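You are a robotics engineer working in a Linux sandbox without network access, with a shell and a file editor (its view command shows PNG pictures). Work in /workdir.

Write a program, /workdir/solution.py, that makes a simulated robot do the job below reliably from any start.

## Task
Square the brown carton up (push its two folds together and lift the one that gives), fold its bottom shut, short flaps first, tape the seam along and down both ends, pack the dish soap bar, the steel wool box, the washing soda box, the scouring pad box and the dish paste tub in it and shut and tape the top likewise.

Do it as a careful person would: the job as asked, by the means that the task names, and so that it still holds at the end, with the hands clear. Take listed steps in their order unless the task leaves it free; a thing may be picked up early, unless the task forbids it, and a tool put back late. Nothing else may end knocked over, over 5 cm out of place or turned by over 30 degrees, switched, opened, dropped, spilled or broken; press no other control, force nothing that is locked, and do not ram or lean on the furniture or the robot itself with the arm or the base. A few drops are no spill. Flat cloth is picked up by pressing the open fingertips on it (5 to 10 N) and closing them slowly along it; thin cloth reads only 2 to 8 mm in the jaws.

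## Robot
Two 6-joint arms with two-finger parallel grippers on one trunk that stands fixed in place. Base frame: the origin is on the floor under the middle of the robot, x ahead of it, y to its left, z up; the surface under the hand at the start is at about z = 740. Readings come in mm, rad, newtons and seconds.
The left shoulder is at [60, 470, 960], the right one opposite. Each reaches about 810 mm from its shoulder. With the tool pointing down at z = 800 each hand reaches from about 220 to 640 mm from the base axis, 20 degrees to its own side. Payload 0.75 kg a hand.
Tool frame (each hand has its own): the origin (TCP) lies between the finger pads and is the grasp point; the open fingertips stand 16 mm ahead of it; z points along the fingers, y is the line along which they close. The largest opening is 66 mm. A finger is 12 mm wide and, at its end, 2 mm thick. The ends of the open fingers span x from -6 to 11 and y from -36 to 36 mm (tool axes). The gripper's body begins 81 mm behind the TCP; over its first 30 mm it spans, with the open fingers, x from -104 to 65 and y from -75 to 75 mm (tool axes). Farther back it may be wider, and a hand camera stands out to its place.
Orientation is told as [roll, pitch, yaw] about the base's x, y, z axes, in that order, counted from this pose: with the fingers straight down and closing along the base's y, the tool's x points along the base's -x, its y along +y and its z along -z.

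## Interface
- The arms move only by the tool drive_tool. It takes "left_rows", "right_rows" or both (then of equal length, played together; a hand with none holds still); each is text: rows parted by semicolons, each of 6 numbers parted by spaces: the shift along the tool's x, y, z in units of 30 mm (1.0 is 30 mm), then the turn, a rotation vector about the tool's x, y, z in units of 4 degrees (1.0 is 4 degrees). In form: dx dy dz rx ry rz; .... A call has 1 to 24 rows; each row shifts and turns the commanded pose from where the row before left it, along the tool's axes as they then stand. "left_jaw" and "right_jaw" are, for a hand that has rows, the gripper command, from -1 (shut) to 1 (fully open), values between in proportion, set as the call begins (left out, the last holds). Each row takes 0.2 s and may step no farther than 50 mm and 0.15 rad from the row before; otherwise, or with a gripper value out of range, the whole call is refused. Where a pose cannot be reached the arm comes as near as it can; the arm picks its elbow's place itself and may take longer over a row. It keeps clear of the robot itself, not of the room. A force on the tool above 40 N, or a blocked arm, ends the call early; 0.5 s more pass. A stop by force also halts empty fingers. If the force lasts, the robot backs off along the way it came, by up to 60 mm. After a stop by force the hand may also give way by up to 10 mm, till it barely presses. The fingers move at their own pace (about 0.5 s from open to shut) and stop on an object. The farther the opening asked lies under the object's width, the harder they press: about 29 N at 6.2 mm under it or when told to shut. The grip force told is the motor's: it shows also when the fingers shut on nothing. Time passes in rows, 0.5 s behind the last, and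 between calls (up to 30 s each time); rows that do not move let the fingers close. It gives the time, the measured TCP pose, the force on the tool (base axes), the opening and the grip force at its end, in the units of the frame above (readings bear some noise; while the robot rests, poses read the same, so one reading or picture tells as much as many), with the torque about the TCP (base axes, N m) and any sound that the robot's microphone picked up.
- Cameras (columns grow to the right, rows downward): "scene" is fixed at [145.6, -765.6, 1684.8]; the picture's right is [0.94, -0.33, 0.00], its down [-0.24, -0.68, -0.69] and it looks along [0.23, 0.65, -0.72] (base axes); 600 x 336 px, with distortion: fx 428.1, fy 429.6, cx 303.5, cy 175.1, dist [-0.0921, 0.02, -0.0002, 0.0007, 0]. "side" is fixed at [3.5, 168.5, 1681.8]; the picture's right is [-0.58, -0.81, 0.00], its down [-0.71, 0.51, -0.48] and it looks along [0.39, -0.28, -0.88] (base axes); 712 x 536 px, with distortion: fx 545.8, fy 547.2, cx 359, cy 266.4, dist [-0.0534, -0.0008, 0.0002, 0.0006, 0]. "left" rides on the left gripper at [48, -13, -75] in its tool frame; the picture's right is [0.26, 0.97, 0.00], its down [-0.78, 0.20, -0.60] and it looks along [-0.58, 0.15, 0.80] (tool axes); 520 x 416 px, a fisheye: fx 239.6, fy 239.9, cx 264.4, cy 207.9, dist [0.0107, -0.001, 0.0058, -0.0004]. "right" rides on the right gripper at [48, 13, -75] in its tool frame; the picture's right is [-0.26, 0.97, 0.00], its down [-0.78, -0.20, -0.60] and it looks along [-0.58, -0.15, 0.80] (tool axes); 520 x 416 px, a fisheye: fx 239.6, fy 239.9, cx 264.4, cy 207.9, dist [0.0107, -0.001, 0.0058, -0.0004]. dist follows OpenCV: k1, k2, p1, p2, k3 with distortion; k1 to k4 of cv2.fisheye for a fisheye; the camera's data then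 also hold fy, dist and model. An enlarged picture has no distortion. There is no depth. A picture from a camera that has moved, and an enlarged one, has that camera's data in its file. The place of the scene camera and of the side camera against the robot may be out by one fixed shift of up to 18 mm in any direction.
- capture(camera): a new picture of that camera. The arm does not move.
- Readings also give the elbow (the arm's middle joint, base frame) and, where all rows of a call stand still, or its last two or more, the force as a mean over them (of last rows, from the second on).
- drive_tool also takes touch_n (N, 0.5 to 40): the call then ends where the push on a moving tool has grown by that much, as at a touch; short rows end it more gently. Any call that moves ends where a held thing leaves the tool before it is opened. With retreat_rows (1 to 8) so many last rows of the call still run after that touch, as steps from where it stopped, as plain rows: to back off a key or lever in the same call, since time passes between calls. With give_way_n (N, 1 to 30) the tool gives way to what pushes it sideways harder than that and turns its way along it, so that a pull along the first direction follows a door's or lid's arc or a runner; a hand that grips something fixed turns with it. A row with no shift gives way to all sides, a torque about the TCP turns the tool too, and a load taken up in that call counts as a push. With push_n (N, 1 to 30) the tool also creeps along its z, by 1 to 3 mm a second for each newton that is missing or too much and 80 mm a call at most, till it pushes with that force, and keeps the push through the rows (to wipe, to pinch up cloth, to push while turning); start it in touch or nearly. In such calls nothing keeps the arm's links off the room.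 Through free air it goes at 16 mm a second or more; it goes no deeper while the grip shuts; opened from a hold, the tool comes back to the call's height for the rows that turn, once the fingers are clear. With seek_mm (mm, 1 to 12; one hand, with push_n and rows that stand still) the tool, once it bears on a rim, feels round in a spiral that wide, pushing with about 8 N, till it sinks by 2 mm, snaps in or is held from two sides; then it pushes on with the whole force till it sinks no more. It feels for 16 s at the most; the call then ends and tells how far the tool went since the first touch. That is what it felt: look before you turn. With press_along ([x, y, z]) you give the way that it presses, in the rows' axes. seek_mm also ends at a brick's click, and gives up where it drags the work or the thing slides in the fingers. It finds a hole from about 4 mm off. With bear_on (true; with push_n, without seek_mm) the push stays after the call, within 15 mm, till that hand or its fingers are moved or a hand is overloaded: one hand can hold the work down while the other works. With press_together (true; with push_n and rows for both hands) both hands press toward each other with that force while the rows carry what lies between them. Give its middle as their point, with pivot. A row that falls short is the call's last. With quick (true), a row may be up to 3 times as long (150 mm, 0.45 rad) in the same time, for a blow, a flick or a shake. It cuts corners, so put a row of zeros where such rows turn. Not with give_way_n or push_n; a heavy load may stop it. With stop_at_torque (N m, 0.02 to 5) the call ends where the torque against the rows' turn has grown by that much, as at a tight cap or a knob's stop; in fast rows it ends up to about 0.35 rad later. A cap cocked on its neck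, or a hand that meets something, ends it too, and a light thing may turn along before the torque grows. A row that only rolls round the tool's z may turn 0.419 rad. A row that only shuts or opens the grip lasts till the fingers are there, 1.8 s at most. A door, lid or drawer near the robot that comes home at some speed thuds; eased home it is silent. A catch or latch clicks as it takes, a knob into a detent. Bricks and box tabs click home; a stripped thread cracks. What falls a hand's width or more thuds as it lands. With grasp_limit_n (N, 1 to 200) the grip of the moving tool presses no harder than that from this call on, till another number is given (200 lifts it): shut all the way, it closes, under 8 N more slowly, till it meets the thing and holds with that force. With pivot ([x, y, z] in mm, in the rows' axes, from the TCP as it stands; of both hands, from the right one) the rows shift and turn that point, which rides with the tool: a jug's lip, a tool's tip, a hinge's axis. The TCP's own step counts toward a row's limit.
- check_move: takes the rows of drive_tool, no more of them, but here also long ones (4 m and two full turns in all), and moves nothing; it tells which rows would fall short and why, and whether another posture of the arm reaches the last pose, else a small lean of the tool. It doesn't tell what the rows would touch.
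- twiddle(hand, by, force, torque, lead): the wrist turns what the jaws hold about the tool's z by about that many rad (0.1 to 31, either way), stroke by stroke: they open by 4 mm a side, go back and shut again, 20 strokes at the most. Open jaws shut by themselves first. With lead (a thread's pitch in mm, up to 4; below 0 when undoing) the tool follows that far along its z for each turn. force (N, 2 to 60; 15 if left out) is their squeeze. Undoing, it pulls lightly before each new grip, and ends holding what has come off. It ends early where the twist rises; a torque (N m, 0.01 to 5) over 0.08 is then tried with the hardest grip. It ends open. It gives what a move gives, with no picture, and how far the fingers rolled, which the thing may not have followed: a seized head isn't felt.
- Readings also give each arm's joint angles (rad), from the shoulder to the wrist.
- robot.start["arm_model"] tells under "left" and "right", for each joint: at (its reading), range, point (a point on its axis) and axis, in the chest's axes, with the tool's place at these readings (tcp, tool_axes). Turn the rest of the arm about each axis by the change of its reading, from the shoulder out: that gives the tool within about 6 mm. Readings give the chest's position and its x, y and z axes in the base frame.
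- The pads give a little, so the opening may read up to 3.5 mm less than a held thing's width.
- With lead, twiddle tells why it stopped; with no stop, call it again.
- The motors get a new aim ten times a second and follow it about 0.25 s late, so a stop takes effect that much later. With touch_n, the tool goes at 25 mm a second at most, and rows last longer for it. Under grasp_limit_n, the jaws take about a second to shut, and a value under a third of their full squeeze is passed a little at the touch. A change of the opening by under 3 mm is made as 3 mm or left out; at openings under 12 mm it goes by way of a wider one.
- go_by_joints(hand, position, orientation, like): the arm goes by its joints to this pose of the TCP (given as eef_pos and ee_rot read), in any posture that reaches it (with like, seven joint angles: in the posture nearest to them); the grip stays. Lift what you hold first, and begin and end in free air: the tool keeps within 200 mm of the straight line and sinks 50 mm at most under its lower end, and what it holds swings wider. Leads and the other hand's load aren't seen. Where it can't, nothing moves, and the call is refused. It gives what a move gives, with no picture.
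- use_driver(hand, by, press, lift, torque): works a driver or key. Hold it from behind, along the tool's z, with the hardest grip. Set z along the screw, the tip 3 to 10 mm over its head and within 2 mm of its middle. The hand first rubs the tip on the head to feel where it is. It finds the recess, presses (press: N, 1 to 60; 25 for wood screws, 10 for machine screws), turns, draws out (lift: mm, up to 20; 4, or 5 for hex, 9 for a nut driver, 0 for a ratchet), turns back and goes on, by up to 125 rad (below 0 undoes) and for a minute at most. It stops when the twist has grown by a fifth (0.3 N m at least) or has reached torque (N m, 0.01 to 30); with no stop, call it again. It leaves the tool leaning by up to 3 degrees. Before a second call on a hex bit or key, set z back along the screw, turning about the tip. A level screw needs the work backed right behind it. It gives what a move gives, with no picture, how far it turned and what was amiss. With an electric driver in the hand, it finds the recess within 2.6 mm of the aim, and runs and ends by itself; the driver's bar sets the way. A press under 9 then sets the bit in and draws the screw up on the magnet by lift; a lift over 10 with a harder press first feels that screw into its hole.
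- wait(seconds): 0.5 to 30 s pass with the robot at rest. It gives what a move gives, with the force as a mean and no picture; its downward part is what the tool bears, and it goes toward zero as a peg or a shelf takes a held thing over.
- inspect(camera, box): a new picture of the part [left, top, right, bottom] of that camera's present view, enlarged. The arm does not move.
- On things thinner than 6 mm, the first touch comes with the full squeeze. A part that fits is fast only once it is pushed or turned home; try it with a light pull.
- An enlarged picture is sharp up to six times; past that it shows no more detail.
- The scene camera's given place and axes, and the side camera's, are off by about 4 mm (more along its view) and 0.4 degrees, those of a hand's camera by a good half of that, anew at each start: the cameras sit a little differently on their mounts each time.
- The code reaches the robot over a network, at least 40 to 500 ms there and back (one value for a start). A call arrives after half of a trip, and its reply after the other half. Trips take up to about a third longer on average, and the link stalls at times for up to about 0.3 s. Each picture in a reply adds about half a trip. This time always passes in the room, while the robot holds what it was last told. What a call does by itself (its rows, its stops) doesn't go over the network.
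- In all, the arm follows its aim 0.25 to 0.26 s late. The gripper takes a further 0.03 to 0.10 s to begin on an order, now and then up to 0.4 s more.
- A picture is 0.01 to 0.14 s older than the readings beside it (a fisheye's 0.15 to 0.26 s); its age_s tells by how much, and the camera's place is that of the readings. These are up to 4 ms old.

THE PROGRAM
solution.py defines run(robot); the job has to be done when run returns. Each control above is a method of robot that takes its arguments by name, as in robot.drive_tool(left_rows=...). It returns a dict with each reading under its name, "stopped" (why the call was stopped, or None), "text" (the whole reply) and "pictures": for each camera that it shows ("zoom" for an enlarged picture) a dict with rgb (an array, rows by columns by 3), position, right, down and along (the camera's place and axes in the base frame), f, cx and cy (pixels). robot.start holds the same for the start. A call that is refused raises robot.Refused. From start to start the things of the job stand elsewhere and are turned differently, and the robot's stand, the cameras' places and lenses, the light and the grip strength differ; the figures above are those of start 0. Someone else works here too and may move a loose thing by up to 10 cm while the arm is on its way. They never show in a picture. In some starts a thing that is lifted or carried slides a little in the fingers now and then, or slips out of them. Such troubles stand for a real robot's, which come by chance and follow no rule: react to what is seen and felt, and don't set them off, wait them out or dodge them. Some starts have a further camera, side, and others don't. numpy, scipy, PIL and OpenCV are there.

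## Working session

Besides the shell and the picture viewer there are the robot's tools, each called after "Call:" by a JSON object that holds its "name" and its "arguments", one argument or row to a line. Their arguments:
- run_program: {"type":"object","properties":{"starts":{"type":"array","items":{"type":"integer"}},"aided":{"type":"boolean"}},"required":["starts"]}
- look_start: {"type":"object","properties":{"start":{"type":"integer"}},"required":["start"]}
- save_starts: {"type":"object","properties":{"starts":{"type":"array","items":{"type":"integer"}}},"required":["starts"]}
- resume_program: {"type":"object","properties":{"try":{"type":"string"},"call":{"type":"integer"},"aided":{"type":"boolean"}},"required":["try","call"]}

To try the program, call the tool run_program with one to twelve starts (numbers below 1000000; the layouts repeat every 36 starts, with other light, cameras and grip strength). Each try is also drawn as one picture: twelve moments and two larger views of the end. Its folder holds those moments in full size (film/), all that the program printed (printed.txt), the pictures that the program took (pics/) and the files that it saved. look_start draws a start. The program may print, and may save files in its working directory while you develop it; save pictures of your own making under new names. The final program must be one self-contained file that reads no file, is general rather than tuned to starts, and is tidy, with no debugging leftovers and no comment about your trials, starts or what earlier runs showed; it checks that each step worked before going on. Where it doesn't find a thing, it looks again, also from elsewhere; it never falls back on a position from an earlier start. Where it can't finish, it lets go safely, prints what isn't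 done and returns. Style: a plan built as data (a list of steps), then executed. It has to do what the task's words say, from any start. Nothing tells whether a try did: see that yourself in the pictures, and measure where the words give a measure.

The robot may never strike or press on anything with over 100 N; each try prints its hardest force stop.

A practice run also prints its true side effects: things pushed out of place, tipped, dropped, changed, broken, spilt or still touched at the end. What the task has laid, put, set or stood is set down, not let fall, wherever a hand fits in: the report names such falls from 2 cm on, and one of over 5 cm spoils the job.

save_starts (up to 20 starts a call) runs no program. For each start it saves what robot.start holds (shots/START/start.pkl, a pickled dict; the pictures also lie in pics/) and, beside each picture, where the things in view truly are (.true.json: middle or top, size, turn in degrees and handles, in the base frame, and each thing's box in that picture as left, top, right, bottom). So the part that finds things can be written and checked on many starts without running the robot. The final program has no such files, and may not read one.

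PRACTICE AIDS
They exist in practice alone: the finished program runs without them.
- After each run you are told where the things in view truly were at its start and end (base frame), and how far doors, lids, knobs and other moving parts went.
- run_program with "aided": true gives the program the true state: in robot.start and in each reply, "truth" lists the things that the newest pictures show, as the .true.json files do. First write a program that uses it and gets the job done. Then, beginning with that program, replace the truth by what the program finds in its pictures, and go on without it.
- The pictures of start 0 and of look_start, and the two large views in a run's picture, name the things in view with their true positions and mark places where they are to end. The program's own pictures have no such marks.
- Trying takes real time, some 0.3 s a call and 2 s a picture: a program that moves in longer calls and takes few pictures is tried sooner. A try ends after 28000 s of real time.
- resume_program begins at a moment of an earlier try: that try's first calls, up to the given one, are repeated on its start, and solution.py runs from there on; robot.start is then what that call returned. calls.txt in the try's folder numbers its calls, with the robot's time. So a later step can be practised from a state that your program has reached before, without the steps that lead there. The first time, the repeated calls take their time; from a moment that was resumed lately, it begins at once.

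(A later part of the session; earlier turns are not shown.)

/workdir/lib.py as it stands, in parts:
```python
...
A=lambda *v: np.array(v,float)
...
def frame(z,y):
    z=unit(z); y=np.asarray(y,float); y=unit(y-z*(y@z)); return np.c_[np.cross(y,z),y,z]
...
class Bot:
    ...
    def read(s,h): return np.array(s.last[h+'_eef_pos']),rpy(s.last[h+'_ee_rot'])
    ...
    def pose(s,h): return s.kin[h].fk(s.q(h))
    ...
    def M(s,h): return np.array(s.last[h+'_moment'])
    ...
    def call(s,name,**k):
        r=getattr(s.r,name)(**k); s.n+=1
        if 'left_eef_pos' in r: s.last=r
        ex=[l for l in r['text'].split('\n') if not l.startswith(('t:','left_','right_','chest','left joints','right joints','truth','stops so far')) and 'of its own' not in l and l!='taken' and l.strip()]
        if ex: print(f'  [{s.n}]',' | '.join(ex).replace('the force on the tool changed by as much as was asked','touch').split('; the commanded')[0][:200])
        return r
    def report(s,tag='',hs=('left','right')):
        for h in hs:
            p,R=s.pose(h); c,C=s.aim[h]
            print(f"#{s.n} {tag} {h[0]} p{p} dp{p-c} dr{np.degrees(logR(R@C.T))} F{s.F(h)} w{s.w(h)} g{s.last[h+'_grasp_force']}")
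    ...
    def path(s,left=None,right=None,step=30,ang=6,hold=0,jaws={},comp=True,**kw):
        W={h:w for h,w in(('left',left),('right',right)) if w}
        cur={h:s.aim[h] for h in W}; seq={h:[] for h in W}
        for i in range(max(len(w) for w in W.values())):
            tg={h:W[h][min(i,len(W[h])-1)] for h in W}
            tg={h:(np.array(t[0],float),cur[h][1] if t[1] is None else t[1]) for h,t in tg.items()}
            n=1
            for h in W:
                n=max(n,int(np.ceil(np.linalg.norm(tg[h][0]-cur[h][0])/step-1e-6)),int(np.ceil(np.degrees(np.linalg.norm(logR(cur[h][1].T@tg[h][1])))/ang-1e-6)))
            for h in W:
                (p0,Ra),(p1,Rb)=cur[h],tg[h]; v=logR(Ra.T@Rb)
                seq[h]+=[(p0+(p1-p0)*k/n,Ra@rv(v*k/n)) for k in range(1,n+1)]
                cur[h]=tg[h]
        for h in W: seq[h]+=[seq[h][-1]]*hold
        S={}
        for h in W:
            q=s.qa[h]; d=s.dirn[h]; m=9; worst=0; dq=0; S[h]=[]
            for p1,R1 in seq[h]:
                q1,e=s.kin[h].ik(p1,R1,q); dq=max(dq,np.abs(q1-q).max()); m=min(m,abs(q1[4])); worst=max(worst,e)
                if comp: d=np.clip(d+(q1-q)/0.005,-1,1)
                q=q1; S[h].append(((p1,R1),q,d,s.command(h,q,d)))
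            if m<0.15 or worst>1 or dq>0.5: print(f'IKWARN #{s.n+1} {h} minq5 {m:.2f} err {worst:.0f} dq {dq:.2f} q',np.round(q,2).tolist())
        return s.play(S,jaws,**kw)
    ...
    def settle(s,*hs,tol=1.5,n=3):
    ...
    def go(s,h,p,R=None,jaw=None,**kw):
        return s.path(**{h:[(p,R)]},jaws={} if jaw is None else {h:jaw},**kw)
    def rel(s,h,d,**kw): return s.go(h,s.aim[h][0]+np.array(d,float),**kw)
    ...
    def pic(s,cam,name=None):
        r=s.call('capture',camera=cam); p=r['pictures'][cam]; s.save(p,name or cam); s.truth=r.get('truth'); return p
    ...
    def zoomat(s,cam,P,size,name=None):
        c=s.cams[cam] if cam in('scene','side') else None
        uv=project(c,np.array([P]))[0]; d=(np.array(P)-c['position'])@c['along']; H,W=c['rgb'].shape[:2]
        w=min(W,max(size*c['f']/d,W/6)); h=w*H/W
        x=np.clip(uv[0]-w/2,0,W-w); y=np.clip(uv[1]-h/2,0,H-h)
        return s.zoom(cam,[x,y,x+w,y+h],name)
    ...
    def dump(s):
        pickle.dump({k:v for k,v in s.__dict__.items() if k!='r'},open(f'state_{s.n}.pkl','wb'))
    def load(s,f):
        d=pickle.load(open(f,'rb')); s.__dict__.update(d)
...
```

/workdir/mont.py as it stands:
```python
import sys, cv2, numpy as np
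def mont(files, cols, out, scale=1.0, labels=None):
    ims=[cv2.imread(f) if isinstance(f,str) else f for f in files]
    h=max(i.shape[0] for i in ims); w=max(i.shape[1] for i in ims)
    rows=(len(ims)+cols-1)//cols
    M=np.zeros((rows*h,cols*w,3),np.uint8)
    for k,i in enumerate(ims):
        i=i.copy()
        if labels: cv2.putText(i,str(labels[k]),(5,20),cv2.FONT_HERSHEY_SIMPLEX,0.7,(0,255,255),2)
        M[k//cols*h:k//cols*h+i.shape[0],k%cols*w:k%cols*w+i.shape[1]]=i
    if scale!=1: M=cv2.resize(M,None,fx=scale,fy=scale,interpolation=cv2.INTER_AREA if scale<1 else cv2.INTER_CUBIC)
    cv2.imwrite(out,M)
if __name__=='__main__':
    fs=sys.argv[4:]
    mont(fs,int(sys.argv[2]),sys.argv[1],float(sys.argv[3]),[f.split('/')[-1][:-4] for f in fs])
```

Call:
{"name": "resume_program", "arguments": {
  "try": "011_start20",
  "call": 16,
  "aided": true
}}

```text
start 20: the program ran to its end; ended at 48 s after 23 calls; force stops 1, the hardest at 40 N; side effects: ct gun is still touched; picture: runs/013_start20/film.png
truly, at the start (base frame, mm): brown carton middle [441.0, 70.0, 742.0], turned -90.0 degrees; dish soap bar middle [344.0, -255.0, 755.0], turned -88.0 degrees; brown carton inside top [396.0, 70.0, 813.0], turned -90.0 degrees; steel wool box middle [425.0, -255.0, 760.0], turned -92.0 degrees; washing soda box middle [506.0, -255.0, 758.0], turned -89.0 degrees; scouring pad box middle [587.0, -255.0, 759.0], turned -91.0 degrees; dish paste tub middle [650.0, -343.0, 759.0], turned -104.0 degrees; brown carton left wall middle [441.0, 100.0, 748.0], turned to 2.0 degrees (shut 90.0, open 0.0); brown carton left bottom flap middle [359.0, 100.0, 748.0], turned to 0.0 degrees (shut 90.0, open 0.0); folded blue t-shirt middle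 [461.0, -424.0, 770.0], turned -89.0 degrees; brown carton front bottom flap middle [355.0, 70.0, 742.0], turned to 0.0 degrees (shut 90.0, open 0.0); folded cream t-shirt middle [467.0, -419.0, 750.0], turned -91.0 degrees; brown carton left top flap middle [523.0, 100.0, 748.0], turned to 0.0 degrees (shut 90.0, open 0.0); brown carton front top flap middle [527.0, 70.0, 742.0], turned to 0.0 degrees (shut 90.0, open 0.0); brown carton back wall middle [441.0, -70.0, 751.0], turned to 178.0 degrees (shut 90.0, open 0.0); brown carton back bottom flap middle [355.0, -70.0, 751.0], turned to 0.0 degrees (shut 90.0, open 0.0)
truly, at the end (base frame, mm): brown carton middle [441.0, 70.0, 742.0], turned -90.0 degrees; dish soap bar middle [344.0, -255.0, 755.0], turned -88.0 degrees; brown carton inside top [396.0, 70.0, 813.0], turned -90.0 degrees; steel wool box middle [425.0, -255.0, 760.0], turned -92.0 degrees; washing soda box middle [506.0, -255.0, 758.0], turned -89.0 degrees; scouring pad box middle [586.0, -255.0, 759.0], turned -90.0 degrees; dish paste tub middle [650.0, -343.0, 759.0], turned -104.0 degrees; red tape gun middle [505.0, -89.0, 979.0], turned -156.0 degrees; brown carton back top flap middle [527.0, -70.0, 751.0], turned to 0.0 degrees (shut 90.0, open 0.0); brown carton back wall middle [441.0, -70.0, 751.0], turned to 178.0 degrees (shut 90.0, open 0.0); brown carton left bottom flap middle [359.0, 100.0, 748.0], turned to 0.0 degrees (shut 90.0, open 0.0); brown carton left wall middle [441.0, 100.0, 748.0], turned to 2.0 degrees (shut 90.0, open 0.0); brown carton back bottom flap middle [355.0, -70.0, 751.0], turned to 0.0 degrees (shut 90.0, open 0.0); brown carton front top flap middle [527.0, 70.0, 742.0], turned to 0.0 degrees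 (shut 90.0, open 0.0); brown carton front bottom flap middle [355.0, 70.0, 742.0], turned to 0.0 degrees (shut 90.0, open 0.0); brown carton left top flap middle [523.0, 100.0, 748.0], turned to 0.0 degrees (shut 90.0, open 0.0)
truly, parts that move: brown carton left wall turns from 90 (shut) to 0 (open) degrees: 2 at the start, 2 to 2 on the way, 2 at the end; brown carton left bottom flap turns from 90 (shut) to 0 (open) degrees: 0 at the start, 0 to 0 on the way, 0 at the end; brown carton front bottom flap turns from 90 (shut) to 0 (open) degrees: 0 at the start, 0 to 0 on the way, 0 at the end; brown carton left top flap turns from 90 (shut) to 0 (open) degrees: 0 at the start, 0 to 0 on the way, 0 at the end; brown carton front top flap turns from 90 (shut) to 0 (open) degrees: 0 at the start, 0 to 0 on the way, 0 at the end; brown carton back wall turns from 90 (shut) to 0 (open) degrees: 178 at the start, 178 to 178 on the way, 178 at the end; brown carton back bottom flap turns from 90 (shut) to 0 (open) degrees: 0 at the start, 0 to 0 on the way, 0 at the end; brown carton back top flap turns from 90 (shut) to 0 (open) degrees: 0 at the start, 0 to 0 on the way, 0 at the end
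21.9 g33.1
#20  r p[ 611.5 -105.9  979. ] dp[0. 0. 0.] dr[-4.7  7.2 -0.7] F[-13.3  -7.2  -7.5] w21.9 g33.1
[-28.  -7.  -5.]
gun in tool [ 8.6 15.8 97.7] alpha -5.0 66
#22 down r p[ 596.3 -110.7  853. ] dp[-15.2  -4.9 -96. ] dr[-4.7  8.2 -2.8] F[0.8 0.3 3. ] w21.6 g33.1
[  4. -15.   8.]
#23 up r p[ 599.2 -106.4  878.3] dp[ -12.3   -0.5 -100.7] dr[-5.2  8.9 -2.9] F[-2.9 -2.6 -6.3] w21.6 g32.8
[-18.  -5.  -9.]
#24 phi30 r p[ 521.9 -105.1 1000.6] dp[  1.9  14.9 -99.4] dr[-6.2  9.8 -2.6] F[ 9.5  6.  -4.9] w21.6 g32.7
[-30.  32.   0.]
gun in tool [25.  15.2 98.4] alpha -14.3 62
IKWARN #26 right minq5 0.07 err 0 dq 1.07 q [0.63, 0.14, 1.76, 2.32, 0.1, -2.34]
#26 phi15 r p[ 523.7 -105.2 1002. ] dp[  3.7  14.8 -98. ] dr[-7.3 10.9 -2.6] F[ 8.2  6.6 -5.6] w21.6 g32.8
[-38.  35.  -6.]
gun in tool [45.9 15.7 91. ] alpha -26.7 62
  [28] right hand out of reach, approached as far as the arm can: row 1 (row 1: the arm can't take that pose from this posture; short by 6.0 mm and 0.035 rad)
#28 stop r p[ 523.6 -105.3 1002.2] dp[0. 0. 0.] dr[-11.1  15.5  -2.6] F[ 7.  6. -6.] w21.6 g32.8
#28 phi0 r p[ 523.6 -105.3 1002.2] dp[0. 0. 0.] dr[-11.1  15.5  -2.6] F[ 7.  6. -6.] w21.6 g32.8
[-36.  32.  -6.]
gun in tool [46.  15.7 91.2] alpha -26.8 62
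IKWARN #30 right minq5 0.10 err 0 dq 0.47 q [0.63, 0.14, 1.76, -0.81, -0.1, 0.79]
  [30] right hand out of reach, approached as far as the arm can: row 1 (row 1: the arm can't take that pose from this posture; short by 47.0 mm and 0.017 rad)
#30 stop r p[ 523.1 -105.4 1002. ] dp[0. 0. 0.] dr[-10.2  14.   -2.4] F[ 6.7  5.9 -5.7] w21.6 g33.5
#30 phi15 r p[ 523.1 -105.4 1002. ] dp[0. 0. 0.] dr[-10.2  14.   -2.4] F[ 6.7  5.9 -5.7] w21.6 g33.5
[-34.  35.  -8.]
gun in tool [46.  15.6 91.2] alpha -26.7 62
IKWARN #32 right minq5 0.06 err 0 dq 1.19 q [0.63, 0.17, 1.56, -2.98, -0.38, 2.96]
#32 phi30 r p[ 535.7 -105.5 1099.3] dp[15.7 14.5 -0.7] dr[-7.5 12.2 -2.2] F[-9.5 -6.  -8.5] w21.6 g32.3
[ -6. -12.  -2.]
gun in tool [49.6 15.2 89.4] alpha -29.0 80
IKWARN #34 right minq5 0.46 err 8 dq 0.09 q [0.64, 0.3, 1.21, -3.05, -0.9, 3.05]
#34 phi48 r p[ 532.4  -99.3 1081.8] dp[ 12.4  20.7 -18.2] dr[-7.1 14.6 -1.6] F[-12.   -9.1 -11.2] w21.6 g33.5
[ -3. -27.  -3.]
gun in tool [49.9 14.6 89.1] alpha -29.3 100
IKWARN #36 right minq5 0.99 err 19 dq 0.12 q [0.64, 0.56, 0.67, -3.05, -1.47, 3.05]
#36 phi65 r p[ 529.3  -98.5 1078.9] dp[  9.3  21.5 -21.1] dr[ 1.4  4.9 -1.7] F[-0.1  0.  -3. ] w21.6 g33.0
[  9. -21.  -1.]
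gun in tool [50.2 15.1 88.9] alpha -29.5 104
```

```bash
cd /workdir; head -12 runs/013_start20/printed.txt; ls runs/013_start20/*.png; python3 mont.py v/a.png 3 0.8 runs/013_start20/0{19,21,25,33,37}_zside.png runs/013_start20/*_scene.png
```

```text
IKWARN #17 right minq5 0.66 err 8 dq 0.21 q [0.45, 0.87, 0.35, 0.45, 1.33, -0.66]
#18  r p[ 618.3 -112.6 1013.3] dp[ -1.7  -4.6 -54.7] dr[-2.3  3.5 -0.1] F[29.5 12.8 -3.5] w21.6 g33.0
gun in tool [16.2 15.4 98.1] alpha -9.4 67
  [20] stopped in row 4 (right hand): the force on the tool passed its limit at 40 N (the readings are from after the stop)
#20 stop r p[ 611.5 -105.9  979. ] dp[0. 0. 0.] dr[-4.7  7.2 -0.7] F[-13.3  -7.2  -7.5] w21.9 g33.1
#20  r p[ 611.5 -105.9  979. ] dp[0. 0. 0.] dr[-4.7  7.2 -0.7] F[-13.3  -7.2  -7.5] w21.9 g33.1
[-28.  -7.  -5.]
gun in tool [ 8.6 15.8 97.7] alpha -5.0 66
#22 down r p[ 596.3 -110.7  853. ] dp[-15.2  -4.9 -96. ] dr[-4.7  8.2 -2.8] F[0.8 0.3 3. ] w21.6 g33.1
[  4. -15.   8.]
#23 up r p[ 599.2 -106.4  878.3] dp[ -12.3   -0.5 -100.7] dr[-5.2  8.9 -2.9] F[-2.9 -2.6 -6.3] w21.6 g32.8
[-18.  -5.  -9.]
runs/013_start20/019_zside.png
runs/013_start20/021_zside.png
runs/013_start20/025_zside.png
runs/013_start20/027_zside.png
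runs/013_start20/029_zside.png
runs/013_start20/031_zside.png
runs/013_start20/033_zside.png
runs/013_start20/035_zside.png
runs/013_start20/037_zside.png
runs/013_start20/038_right.png
runs/013_start20/039_scene.png
runs/013_start20/film.png
```

View /workdir/v/a.png

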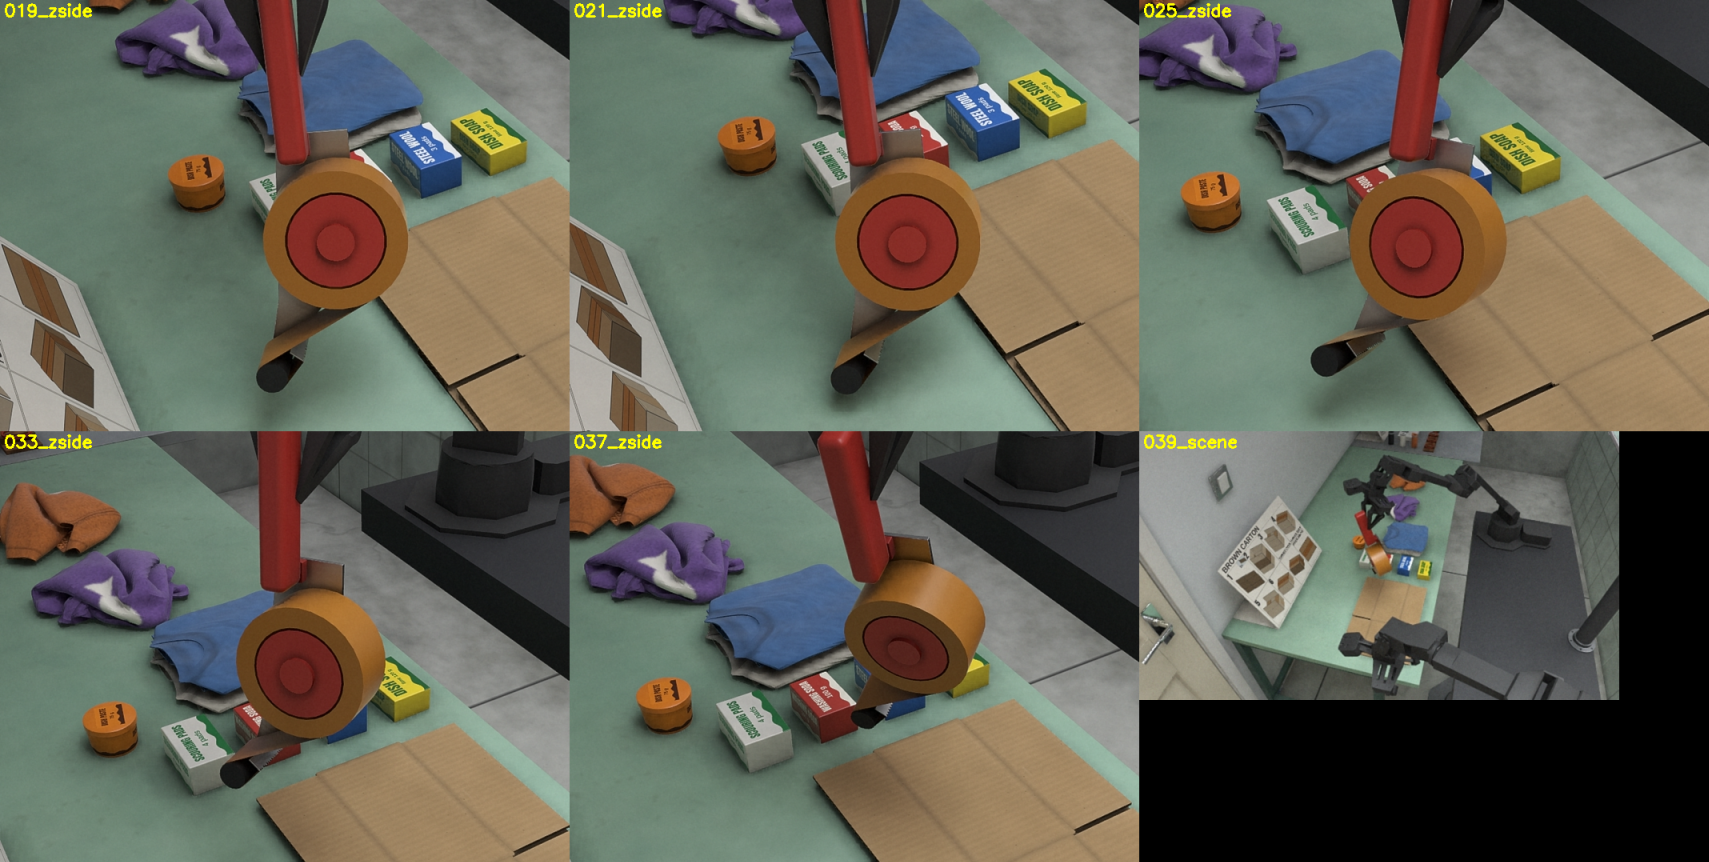

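```bash
cd /workdir
python3 - <<'E'
s=open('lib.py').read()
s=s.replace(""".split('; the commanded')[0][:200])""",""".split('; the commanded' if not getattr(s,'verbose',0) else '@@')[0][:600])""")
s=s.replace("""            if m<0.15 or worst>1 or dq>0.5: print(""","""            if m<0.15 or worst>1 or dq>0.5 or far>585: print(f'far {far:.0f}',""")
s=s.replace("q=s.qa[h]; d=s.dirn[h]; m=9; worst=0; dq=0; S[h]=[]","q=s.qa[h]; d=s.dirn[h]; m=9; worst=0; dq=0; S[h]=[]; far=0")
s=s.replace("m=min(m,abs(q1[4])); worst=max(worst,e)","m=min(m,abs(q1[4])); worst=max(worst,e); far=max(far,np.linalg.norm(p1-200*R1[:,2]-s.kin[h].pt[1]))")
open('lib.py','w').write(s)
E
cat > solution.py <<'E'
import sys; sys.path.insert(0,'/workdir')
from lib import *
def T(psi,phi):
    a,f=np.radians([psi,phi]); return frame([np.cos(a)*np.cos(f),np.sin(a)*np.cos(f),-np.sin(f)],[-np.sin(a),np.cos(a),0])
def run(robot):
    b=Bot(robot); b.load('/workdir/runs/011_start20/state_16.pkl'); b.verbose=1
    def see(dz=-120,s=450):
        b.zoomat('side',b.pose('right')[0]+A(0,0,dz),s); g=[t for t in b.truth if t['name']=='red tape gun']
        if g:
            p,R=b.pose('right'); d=R.T@(A(*g[0]['centre'])-p); print('gun in tool',d,'alpha',np.degrees(np.arctan2(-d[0],d[2])).round(1),g[0].get('tilt'))
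    b.path(right=[([605,-125,880],T(62,48)),([570,-140,1020],T(50,48)),([480,-60,1060],T(42,48))],step=10,ang=3,hold=3); b.report('',['right']);  see()
    b.go('right',[480,-60,1060],T(42,27),ang=2,hold=3); b.report('',['right']);  see()
    b.go('right',[440,-20,1040],T(42,54),ang=2,step=10,hold=3); b.settle('right'); b.report('',['right']);  see()
    R=frame([0,-.5,-1],[1,0,0])
    b.go('left',[441,150,800],R,jaw=40); b.go('left',[441,150,750],R,step=10,hold=2); b.report()
    see(-240,200); b.dump()
E
```

```text
(no output)
```

Call:
{"name": "resume_program", "arguments": {
  "try": "011_start20",
  "call": 16,
  "aided": true
}}

```text
start 20: the program ran to its end; ended at 45 s after 13 calls; force stops 0; side effects: ct box left is still touched; ct gun is still touched; picture: runs/014_start20/film.png
truly, at the start (base frame, mm): brown carton middle [441.0, 70.0, 742.0], turned -90.0 degrees; dish soap bar middle [344.0, -255.0, 755.0], turned -88.0 degrees; brown carton inside top [396.0, 70.0, 813.0], turned -90.0 degrees; steel wool box middle [425.0, -255.0, 760.0], turned -92.0 degrees; washing soda box middle [506.0, -255.0, 758.0], turned -89.0 degrees; scouring pad box middle [587.0, -255.0, 759.0], turned -91.0 degrees; dish paste tub middle [650.0, -343.0, 759.0], turned -104.0 degrees; brown carton left wall middle [441.0, 100.0, 748.0], turned to 2.0 degrees (shut 90.0, open 0.0); brown carton left bottom flap middle [359.0, 100.0, 748.0], turned to 0.0 degrees (shut 90.0, open 0.0); folded blue t-shirt middle [461.0, -424.0, 770.0], turned -89.0 degrees; brown carton front bottom flap middle [355.0, 70.0, 742.0], turned to 0.0 degrees (shut 90.0, open 0.0); folded cream t-shirt middle [467.0, -419.0, 750.0], turned -91.0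 degrees; brown carton left top flap middle [523.0, 100.0, 748.0], turned to 0.0 degrees (shut 90.0, open 0.0); brown carton front top flap middle [527.0, 70.0, 742.0], turned to 0.0 degrees (shut 90.0, open 0.0); brown carton back wall middle [441.0, -70.0, 751.0], turned to 178.0 degrees (shut 90.0, open 0.0); brown carton back bottom flap middle [355.0, -70.0, 751.0], turned to 0.0 degrees (shut 90.0, open 0.0)
truly, at the end (base frame, mm): brown carton middle [445.0, 66.0, 742.0], turned -90.0 degrees; dish soap bar middle [344.0, -255.0, 755.0], turned -88.0 degrees; brown carton inside top [400.0, 66.0, 813.0], turned -90.0 degrees; steel wool box middle [425.0, -255.0, 760.0], turned -92.0 degrees; washing soda box middle [506.0, -255.0, 758.0], turned -89.0 degrees; scouring pad box middle [586.0, -255.0, 759.0], turned -90.0 degrees; dish paste tub middle [650.0, -343.0, 759.0], turned -104.0 degrees; brown carton left wall middle [445.0, 96.0, 748.0], turned to 2.0 degrees (shut 90.0, open 0.0); brown carton left bottom flap middle [363.0, 96.0, 748.0], turned to 0.0 degrees (shut 90.0, open 0.0); brown carton left top flap middle [528.0, 96.0, 748.0], turned to 0.0 degrees (shut 90.0, open 0.0); brown carton front bottom flap middle [359.0, 66.0, 742.0], turned to 0.1 degrees (shut 90.0, open 0.0); brown carton front top flap middle [531.0, 66.0, 742.0], turned to 0.1 degrees (shut 90.0, open 0.0); red tape gun middle [442.0, 4.0, 939.0], turned 41.0 degrees; brown carton back wall middle [445.0, -74.0, 751.0], turned to 178.0 degrees (shut 90.0, open 0.0); brown carton back bottom flap middle [359.0, -74.0, 751.0], turned to 0.0 degrees (shut 90.0, open 0.0); brown carton back top flap middle [531.0, -74.0, 751.0], turned to 0.0 degrees (shut 90.0, open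 0.0)
truly, parts that move: brown carton left wall turns from 90 (shut) to 0 (open) degrees: 2 at the start, 2 to 2 on the way, 2 at the end; brown carton left bottom flap turns from 90 (shut) to 0 (open) degrees: 0 at the start, 0 to 0 on the way, 0 at the end; brown carton front bottom flap turns from 90 (shut) to 0 (open) degrees: 0 at the start, 0 to 0.1 on the way, 0.1 at the end; brown carton left top flap turns from 90 (shut) to 0 (open) degrees: 0 at the start, 0 to 0 on the way, 0 at the end; brown carton front top flap turns from 90 (shut) to 0 (open) degrees: 0 at the start, 0 to 0.1 on the way, 0.1 at the end; brown carton back wall turns from 90 (shut) to 0 (open) degrees: 178 at the start, 178 to 178 on the way, 178 at the end; brown carton back bottom flap turns from 90 (shut) to 0 (open) degrees: 0 at the start, 0 to 0 on the way, 0 at the end; brown carton back top flap turns from 90 (shut) to 0 (open) degrees: 0 at the start, 0 to 0 on the way, 0 at the end
#18  r p[ 477.1  -59.2 1042. ] dp[ -2.9   0.8 -18. ] dr[-1.8  1.5  0.3] F[ 1.7  2.8 -8.1] w21.6 g33.1
gun in tool [13.1 15.2 98.1] alpha -7.6 64
#20  r p[ 478.6  -60.7 1039.4] dp[ -1.4  -0.7 -20.6] dr[-2.1  1.4  0. ] F[ 8.   7.9 -4. ] w21.6 g33.2
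gun in tool [42.2 15.5 90.5] alpha -25.0 62
#25  r p[ 440.6  -19.8 1036.1] dp[ 0.6  0.2 -3.9] dr[-0.4  0.1 -0.3] F[ 7.4  8.9 -2.3] w21.6 g33.0
gun in tool [43.4 15.8 89.6] alpha -25.9 87
#28  l p[445.1 143.3 765.9] dp[ 4.1 -6.7 15.9] dr[-1.5 -0.6  0.1] F[-9.1  6.8 20.4] w40.8 g2.1
#28  r p[ 439.6  -19.6 1037.4] dp[-0.4  0.4 -2.6] dr[-0.1  0.3 -0.4] F[ 6.   6.1 -3.6] w21.6 g33.0
gun in tool [43.2 15.8 90.2] alpha -25.6 87
```

```bash
cd /workdir; ls runs/014_start20/*.pkl | tail -3; cat > solution.py <<'E'
import sys; sys.path.insert(0,'/workdir')
from lib import *
def T(psi,phi):
    a,f=np.radians([psi,phi]); return frame([np.cos(a)*np.cos(f),np.sin(a)*np.cos(f),-np.sin(f)],[-np.sin(a),np.cos(a),0])
def run(robot):
    b=Bot(robot); b.load('/workdir/runs/014_start20/state_29.pkl'); b.verbose=1
    def see(dz=-215,s=220):
        b.report('',['right']); print(b.M('right')*100)
        b.zoomat('side',b.pose('right')[0]+A(-10,10,dz),s); g=[t for t in b.truth if t['name']=='red tape gun' or 'tape' in t['name']]
        if g:
            p,R=b.pose('right'); d=R.T@(A(*g[0]['centre'])-p); print('gun in tool',d,'alpha',np.degrees(np.arctan2(-d[0],d[2])).round(1),g[0].get('tilt'),g[1:])
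    t=A(.67,-.74,0)
    b.rel('right',[0,0,-42],step=5,hold=2); see()
    b.rel('right',[0,0,-15],step=5,hold=2); see()
    for i in range(4): b.rel('right',t*30,step=5,hold=2); see()
    b.dump()
    b.rel('right',[0,0,45],step=5,hold=2); see(-240)
    b.rel('right',[0,0,30],step=5,hold=2); see(-260)
    b.pic('side')
E
```

```text
runs/014_start20/026_zside.pkl
runs/014_start20/029_zside.pkl
runs/014_start20/state_29.pkl
```

Call:
{"name": "resume_program", "arguments": {
  "try": "014_start20",
  "call": 29,
  "aided": true
}}

```text
start 20: the program ran to its end; ended at 65 s after 17 calls; force stops 0; side effects: ct box left is still touched; ct gun is still touched; picture: runs/015_start20/film.png
truly, at the start (base frame, mm): brown carton middle [441.0, 70.0, 742.0], turned -90.0 degrees; dish soap bar middle [344.0, -255.0, 755.0], turned -88.0 degrees; brown carton inside top [396.0, 70.0, 813.0], turned -90.0 degrees; steel wool box middle [425.0, -255.0, 760.0], turned -92.0 degrees; washing soda box middle [506.0, -255.0, 758.0], turned -89.0 degrees; scouring pad box middle [587.0, -255.0, 759.0], turned -91.0 degrees; dish paste tub middle [650.0, -343.0, 759.0], turned -104.0 degrees; brown carton left wall middle [441.0, 100.0, 748.0], turned to 2.0 degrees (shut 90.0, open 0.0); brown carton left bottom flap middle [359.0, 100.0, 748.0], turned to 0.0 degrees (shut 90.0, open 0.0); folded blue t-shirt middle [461.0, -424.0, 770.0], turned -89.0 degrees; brown carton front bottom flap middle [355.0, 70.0, 742.0], turned to 0.0 degrees (shut 90.0, open 0.0); folded cream t-shirt middle [467.0, -419.0, 750.0], turned -91.0 degrees; brown carton left top flap middle [523.0, 100.0, 748.0], turned to 0.0 degrees (shut 90.0, open 0.0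); brown carton front top flap middle [527.0, 70.0, 742.0], turned to 0.0 degrees (shut 90.0, open 0.0); brown carton back wall middle [441.0, -70.0, 751.0], turned to 178.0 degrees (shut 90.0, open 0.0); brown carton back bottom flap middle [355.0, -70.0, 751.0], turned to 0.0 degrees (shut 90.0, open 0.0)
truly, at the end (base frame, mm): brown carton middle [447.0, 64.0, 742.0], turned -90.0 degrees; dish soap bar middle [344.0, -255.0, 755.0], turned -88.0 degrees; brown carton inside top [403.0, 64.0, 813.0], turned -90.0 degrees; steel wool box middle [425.0, -255.0, 760.0], turned -92.0 degrees; washing soda box middle [506.0, -255.0, 758.0], turned -89.0 degrees; scouring pad box middle [586.0, -255.0, 759.0], turned -90.0 degrees; dish paste tub middle [650.0, -343.0, 759.0], turned -104.0 degrees; brown carton left wall middle [447.0, 94.0, 748.0], turned to 2.0 degrees (shut 90.0, open 0.0); brown carton left bottom flap middle [365.0, 95.0, 748.0], turned to 0.0 degrees (shut 90.0, open 0.0); brown carton left top flap middle [530.0, 93.0, 748.0], turned to 0.0 degrees (shut 90.0, open 0.0); brown carton front bottom flap middle [361.0, 65.0, 742.0], turned to 0.1 degrees (shut 90.0, open 0.0); brown carton front top flap middle [534.0, 63.0, 742.0], turned to 0.1 degrees (shut 90.0, open 0.0); red tape gun middle [521.0, -91.0, 956.0], turned -5.0 degrees; brown carton back wall middle [446.0, -76.0, 751.0], turned to 178.0 degrees (shut 90.0, open 0.0); brown carton back bottom flap middle [360.0, -75.0, 751.0], turned to 0.0 degrees (shut 90.0, open 0.0); brown carton back top flap middle [532.0, -77.0, 750.0], turned to 0.6 degrees (shut 90.0, open 0.0)
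truly, parts that move: brown carton left wall turns from 90 (shut) to 0 (open) degrees: 2 at the start, 2 to 2 on the way, 2 at the end; brown carton left bottom flap turns from 90 (shut) to 0 (open) degrees: 0 at the start, 0 to 0 on the way, 0 at the end; brown carton front bottom flap turns from 90 (shut) to 0 (open) degrees: 0 at the start, 0 to 0.1 on the way, 0.1 at the end; brown carton left top flap turns from 90 (shut) to 0 (open) degrees: 0 at the start, 0 to 0 on the way, 0 at the end; brown carton front top flap turns from 90 (shut) to 0 (open) degrees: 0 at the start, 0 to 0.1 on the way, 0.1 at the end; brown carton back wall turns from 90 (shut) to 0 (open) degrees: 178 at the start, 178 to 178 on the way, 178 at the end; brown carton back bottom flap turns from 90 (shut) to 0 (open) degrees: 0 at the start, 0 to 0 on the way, 0 at the end; brown carton back top flap turns from 90 (shut) to 0 (open) degrees: 0 at the start, 0 to 0.6 on the way, 0.6 at the end
#30  r p[ 439.9  -19.4 1003.3] dp[-0.1  0.6  5.3] dr[ 0.5 -0.9 -0. ] F[2.7 3.6 5.3] w21.6 g33.2
[-42.   7.  -6.]
gun in tool [43.  15.8 89.3] alpha -25.7 86 []
#32  r p[ 440.1  -16.1 1001.5] dp[ 0.1  3.9 18.5] dr[ 1.5 -2.5  0.8] F[ 4.2  5.7 14.2] w21.9 g32.8
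[-42. -25.  -2.]
gun in tool [45.5 13.9 88.3] alpha -27.3 86 []
#34  r p[ 459.6  -41.1 1002.5] dp[-0.5  1.1 19.5] dr[ 1.8 -1.8  0.1] F[4.9 7.4 4.3] w21.9 g33.3
[-26. -12.  -2.]
gun in tool [45.5 14.7 88.5] alpha -27.2 86 []
#36  r p[ 479.6  -63.3 1002.5] dp[-0.6  1.1 19.5] dr[ 1.8 -1.5  0.2] F[5.6 5.9 2.8] w21.9 g32.8
[-25. -13.   4.]
gun in tool [45.7 13.8 88.2] alpha -27.4 86 []
#38  r p[ 498.8  -84.8 1002. ] dp[-1.5  1.8 19. ] dr[ 1.4 -1.9 -0.2] F[2.  4.1 1.9] w21.9 g33.0
[  3. -40.   4.]
gun in tool [45.9 13.9 88.6] alpha -27.4 86 []
#40  r p[ 519.3 -109.8 1002.4] dp[-1.1 -1.  19.4] dr[ 1.1 -1.5 -0.4] F[-7.5 -4.7 -1.9] w21.9 g33.1
[ -4. -25.  -2.]
gun in tool [46.2 13.5 88.8] alpha -27.5 87 []
#42  r p[ 519.1 -110.4 1028.9] dp[-1.3 -1.6  0.9] dr[ 0.3 -0.1 -0.5] F[-0.6 -1.1 -8. ] w21.9 g32.9
[ 1. -8.  2.]
gun in tool [46.5 13.8 88.6] alpha -27.7 88 []
#44  r p[ 519.1 -111.4 1054.7] dp[-1.3 -2.6 -3.3] dr[-0.1  0.3 -0.4] F[ 1.5  1.1 -8.5] w21.9 g33.0
[ -5. -16.   1.]
gun in tool [45.6 13.7 88.9] alpha -27.1 89 []
```

```bash
cd /workdir; python3 mont.py v/a.png 4 0.65 runs/015_start20/0*_zside.png
```

```text
(no output)
```

View /workdir/v/a.png

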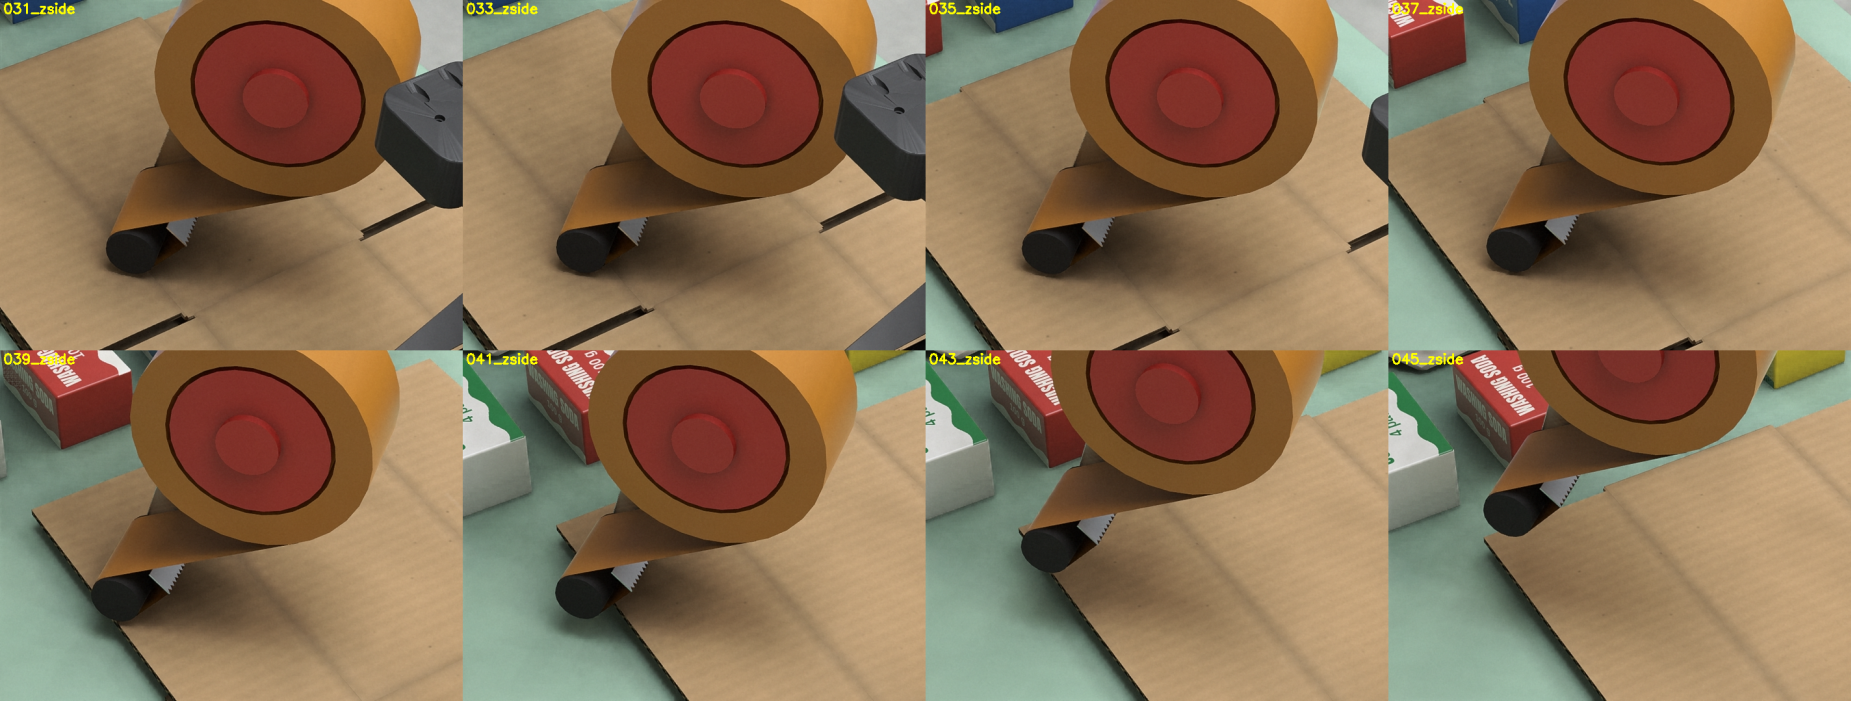

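```bash
cd /workdir; ls v | head -80; ls runs/003_start20 runs/004_start0 runs/007_start20 runs/008_start20 | grep png | tr '\n' ' '
```

```text
a.png
b.png
a_zoom.png b_zoom.png c_zoom.png d_zoom.png e_zoom.png film.png s_left.png s_right.png s_scene.png s_side.png 004_zside.png 008_zside.png 010_zside.png 012_zside.png 014_zside.png 016_zside.png 018_zside.png 020_zside.png 022_zside.png film.png 004_zside.png 006_zside.png 008_zside.png 010_zside.png 012_zside.png 014_zside.png 016_zside.png 018_zside.png 020_zside.png film.png 
```

```bash
cd /workdir; python3 mont.py v/a.png 3 0.9 runs/003_start20/{a,b,c,d,e}_zoom.png runs/004_start0/*zoom.png 2>&1 | tail -1; ls runs/004_start0 runs/005_start2 runs/006_start3
```

```text
AttributeError: 'NoneType' object has no attribute 'shape'
runs/004_start0:
a_zoom.png
b_zoom.png
c_zoom.png
calls.txt
d_zoom.png
e_zoom.png
film
film.png
pics
printed.txt
s_left.png
s_right.png
s_scene.png
s_side.png
solution.py

runs/005_start2:
003_side.pkl
003_side.png
calls.txt
film
film.png
pics
printed.txt
solution.py

runs/006_start3:
002_zscene.pkl
002_zscene.png
003_zscene.pkl
003_zscene.png
004_zscene.pkl
004_zscene.png
005_zside.pkl
005_zside.png
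006_zside.pkl
006_zside.png
007_zside.pkl
007_zside.png
009_left.pkl
009_left.png
010_zleft.pkl
010_zleft.png
012_left.pkl
012_left.png
013_zleft.pkl
013_zleft.png
015_left.pkl
015_left.png
016_zleft.pkl
016_zleft.png
calls.txt
film
film.png
pics
printed.txt
solution.py
```

View /workdir/v/a.png

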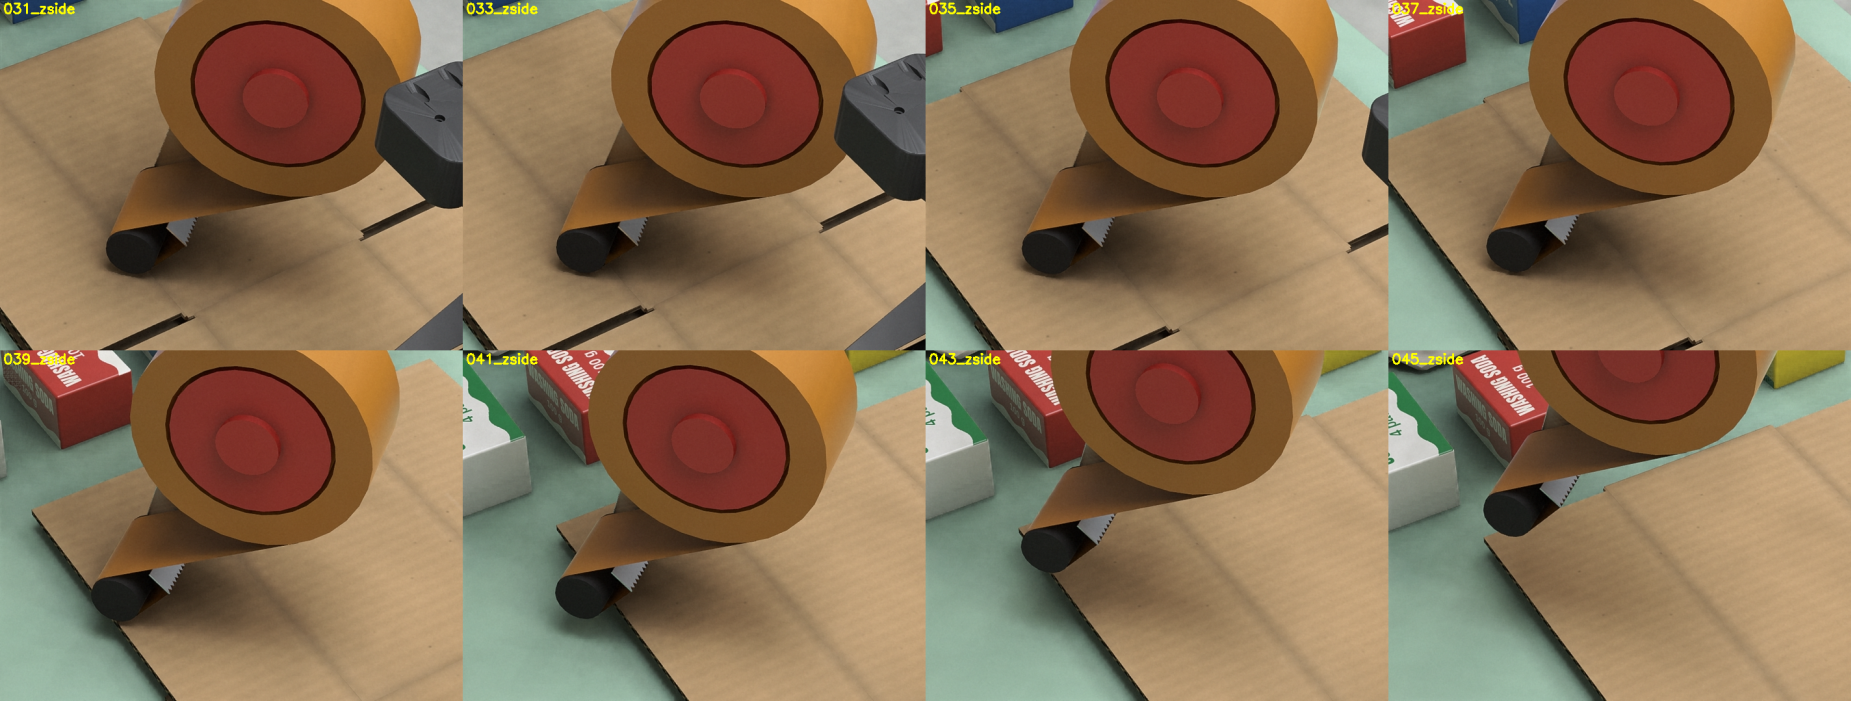

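```bash
cd /workdir; python3 mont.py v/b.png 5 0.4 runs/003_start20/{a,b,c,d,e}_zoom.png runs/004_start0/{a,b,c,d,e}_zoom.png runs/006_start3/00[2-7]*.png runs/006_start3/01*_zleft.png && echo ok
```

```text
[ WARN:0@0.017] global loadsave.cpp:275 findDecoder imread_('runs/003_start20/a_zoom.png'): can't open/read file: check file path/integrity
[ WARN:0@0.017] global loadsave.cpp:275 findDecoder imread_('runs/003_start20/b_zoom.png'): can't open/read file: check file path/integrity
[ WARN:0@0.017] global loadsave.cpp:275 findDecoder imread_('runs/003_start20/c_zoom.png'): can't open/read file: check file path/integrity
[ WARN:0@0.017] global loadsave.cpp:275 findDecoder imread_('runs/003_start20/d_zoom.png'): can't open/read file: check file path/integrity
[ WARN:0@0.017] global loadsave.cpp:275 findDecoder imread_('runs/003_start20/e_zoom.png'): can't open/read file: check file path/integrity
Traceback (most recent call last):
  File "/workdir/mont.py", line 15, in <module>
    mont(fs,int(sys.argv[2]),sys.argv[1],float(sys.argv[3]),[f.split('/')[-1][:-4] for f in fs])
    ~~~~^^^^^^^^^^^^^^^^^^^^^^^^^^^^^^^^^^^^^^^^^^^^^^^^^^^^^^^^^^^^^^^^^^^^^^^^^^^^^^^^^^^^^^^^
  File "/workdir/mont.py", line 4, in mont
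    h=max(i.shape[0] for i in ims); w=max(i.shape[1] for i in ims)
  File "/workdir/mont.py", line 4, in <genexpr>
    h=max(i.shape[0] for i in ims); w=max(i.shape[1] for i in ims)
          ^^^^^^^
AttributeError: 'NoneType' object has no attribute 'shape'
```

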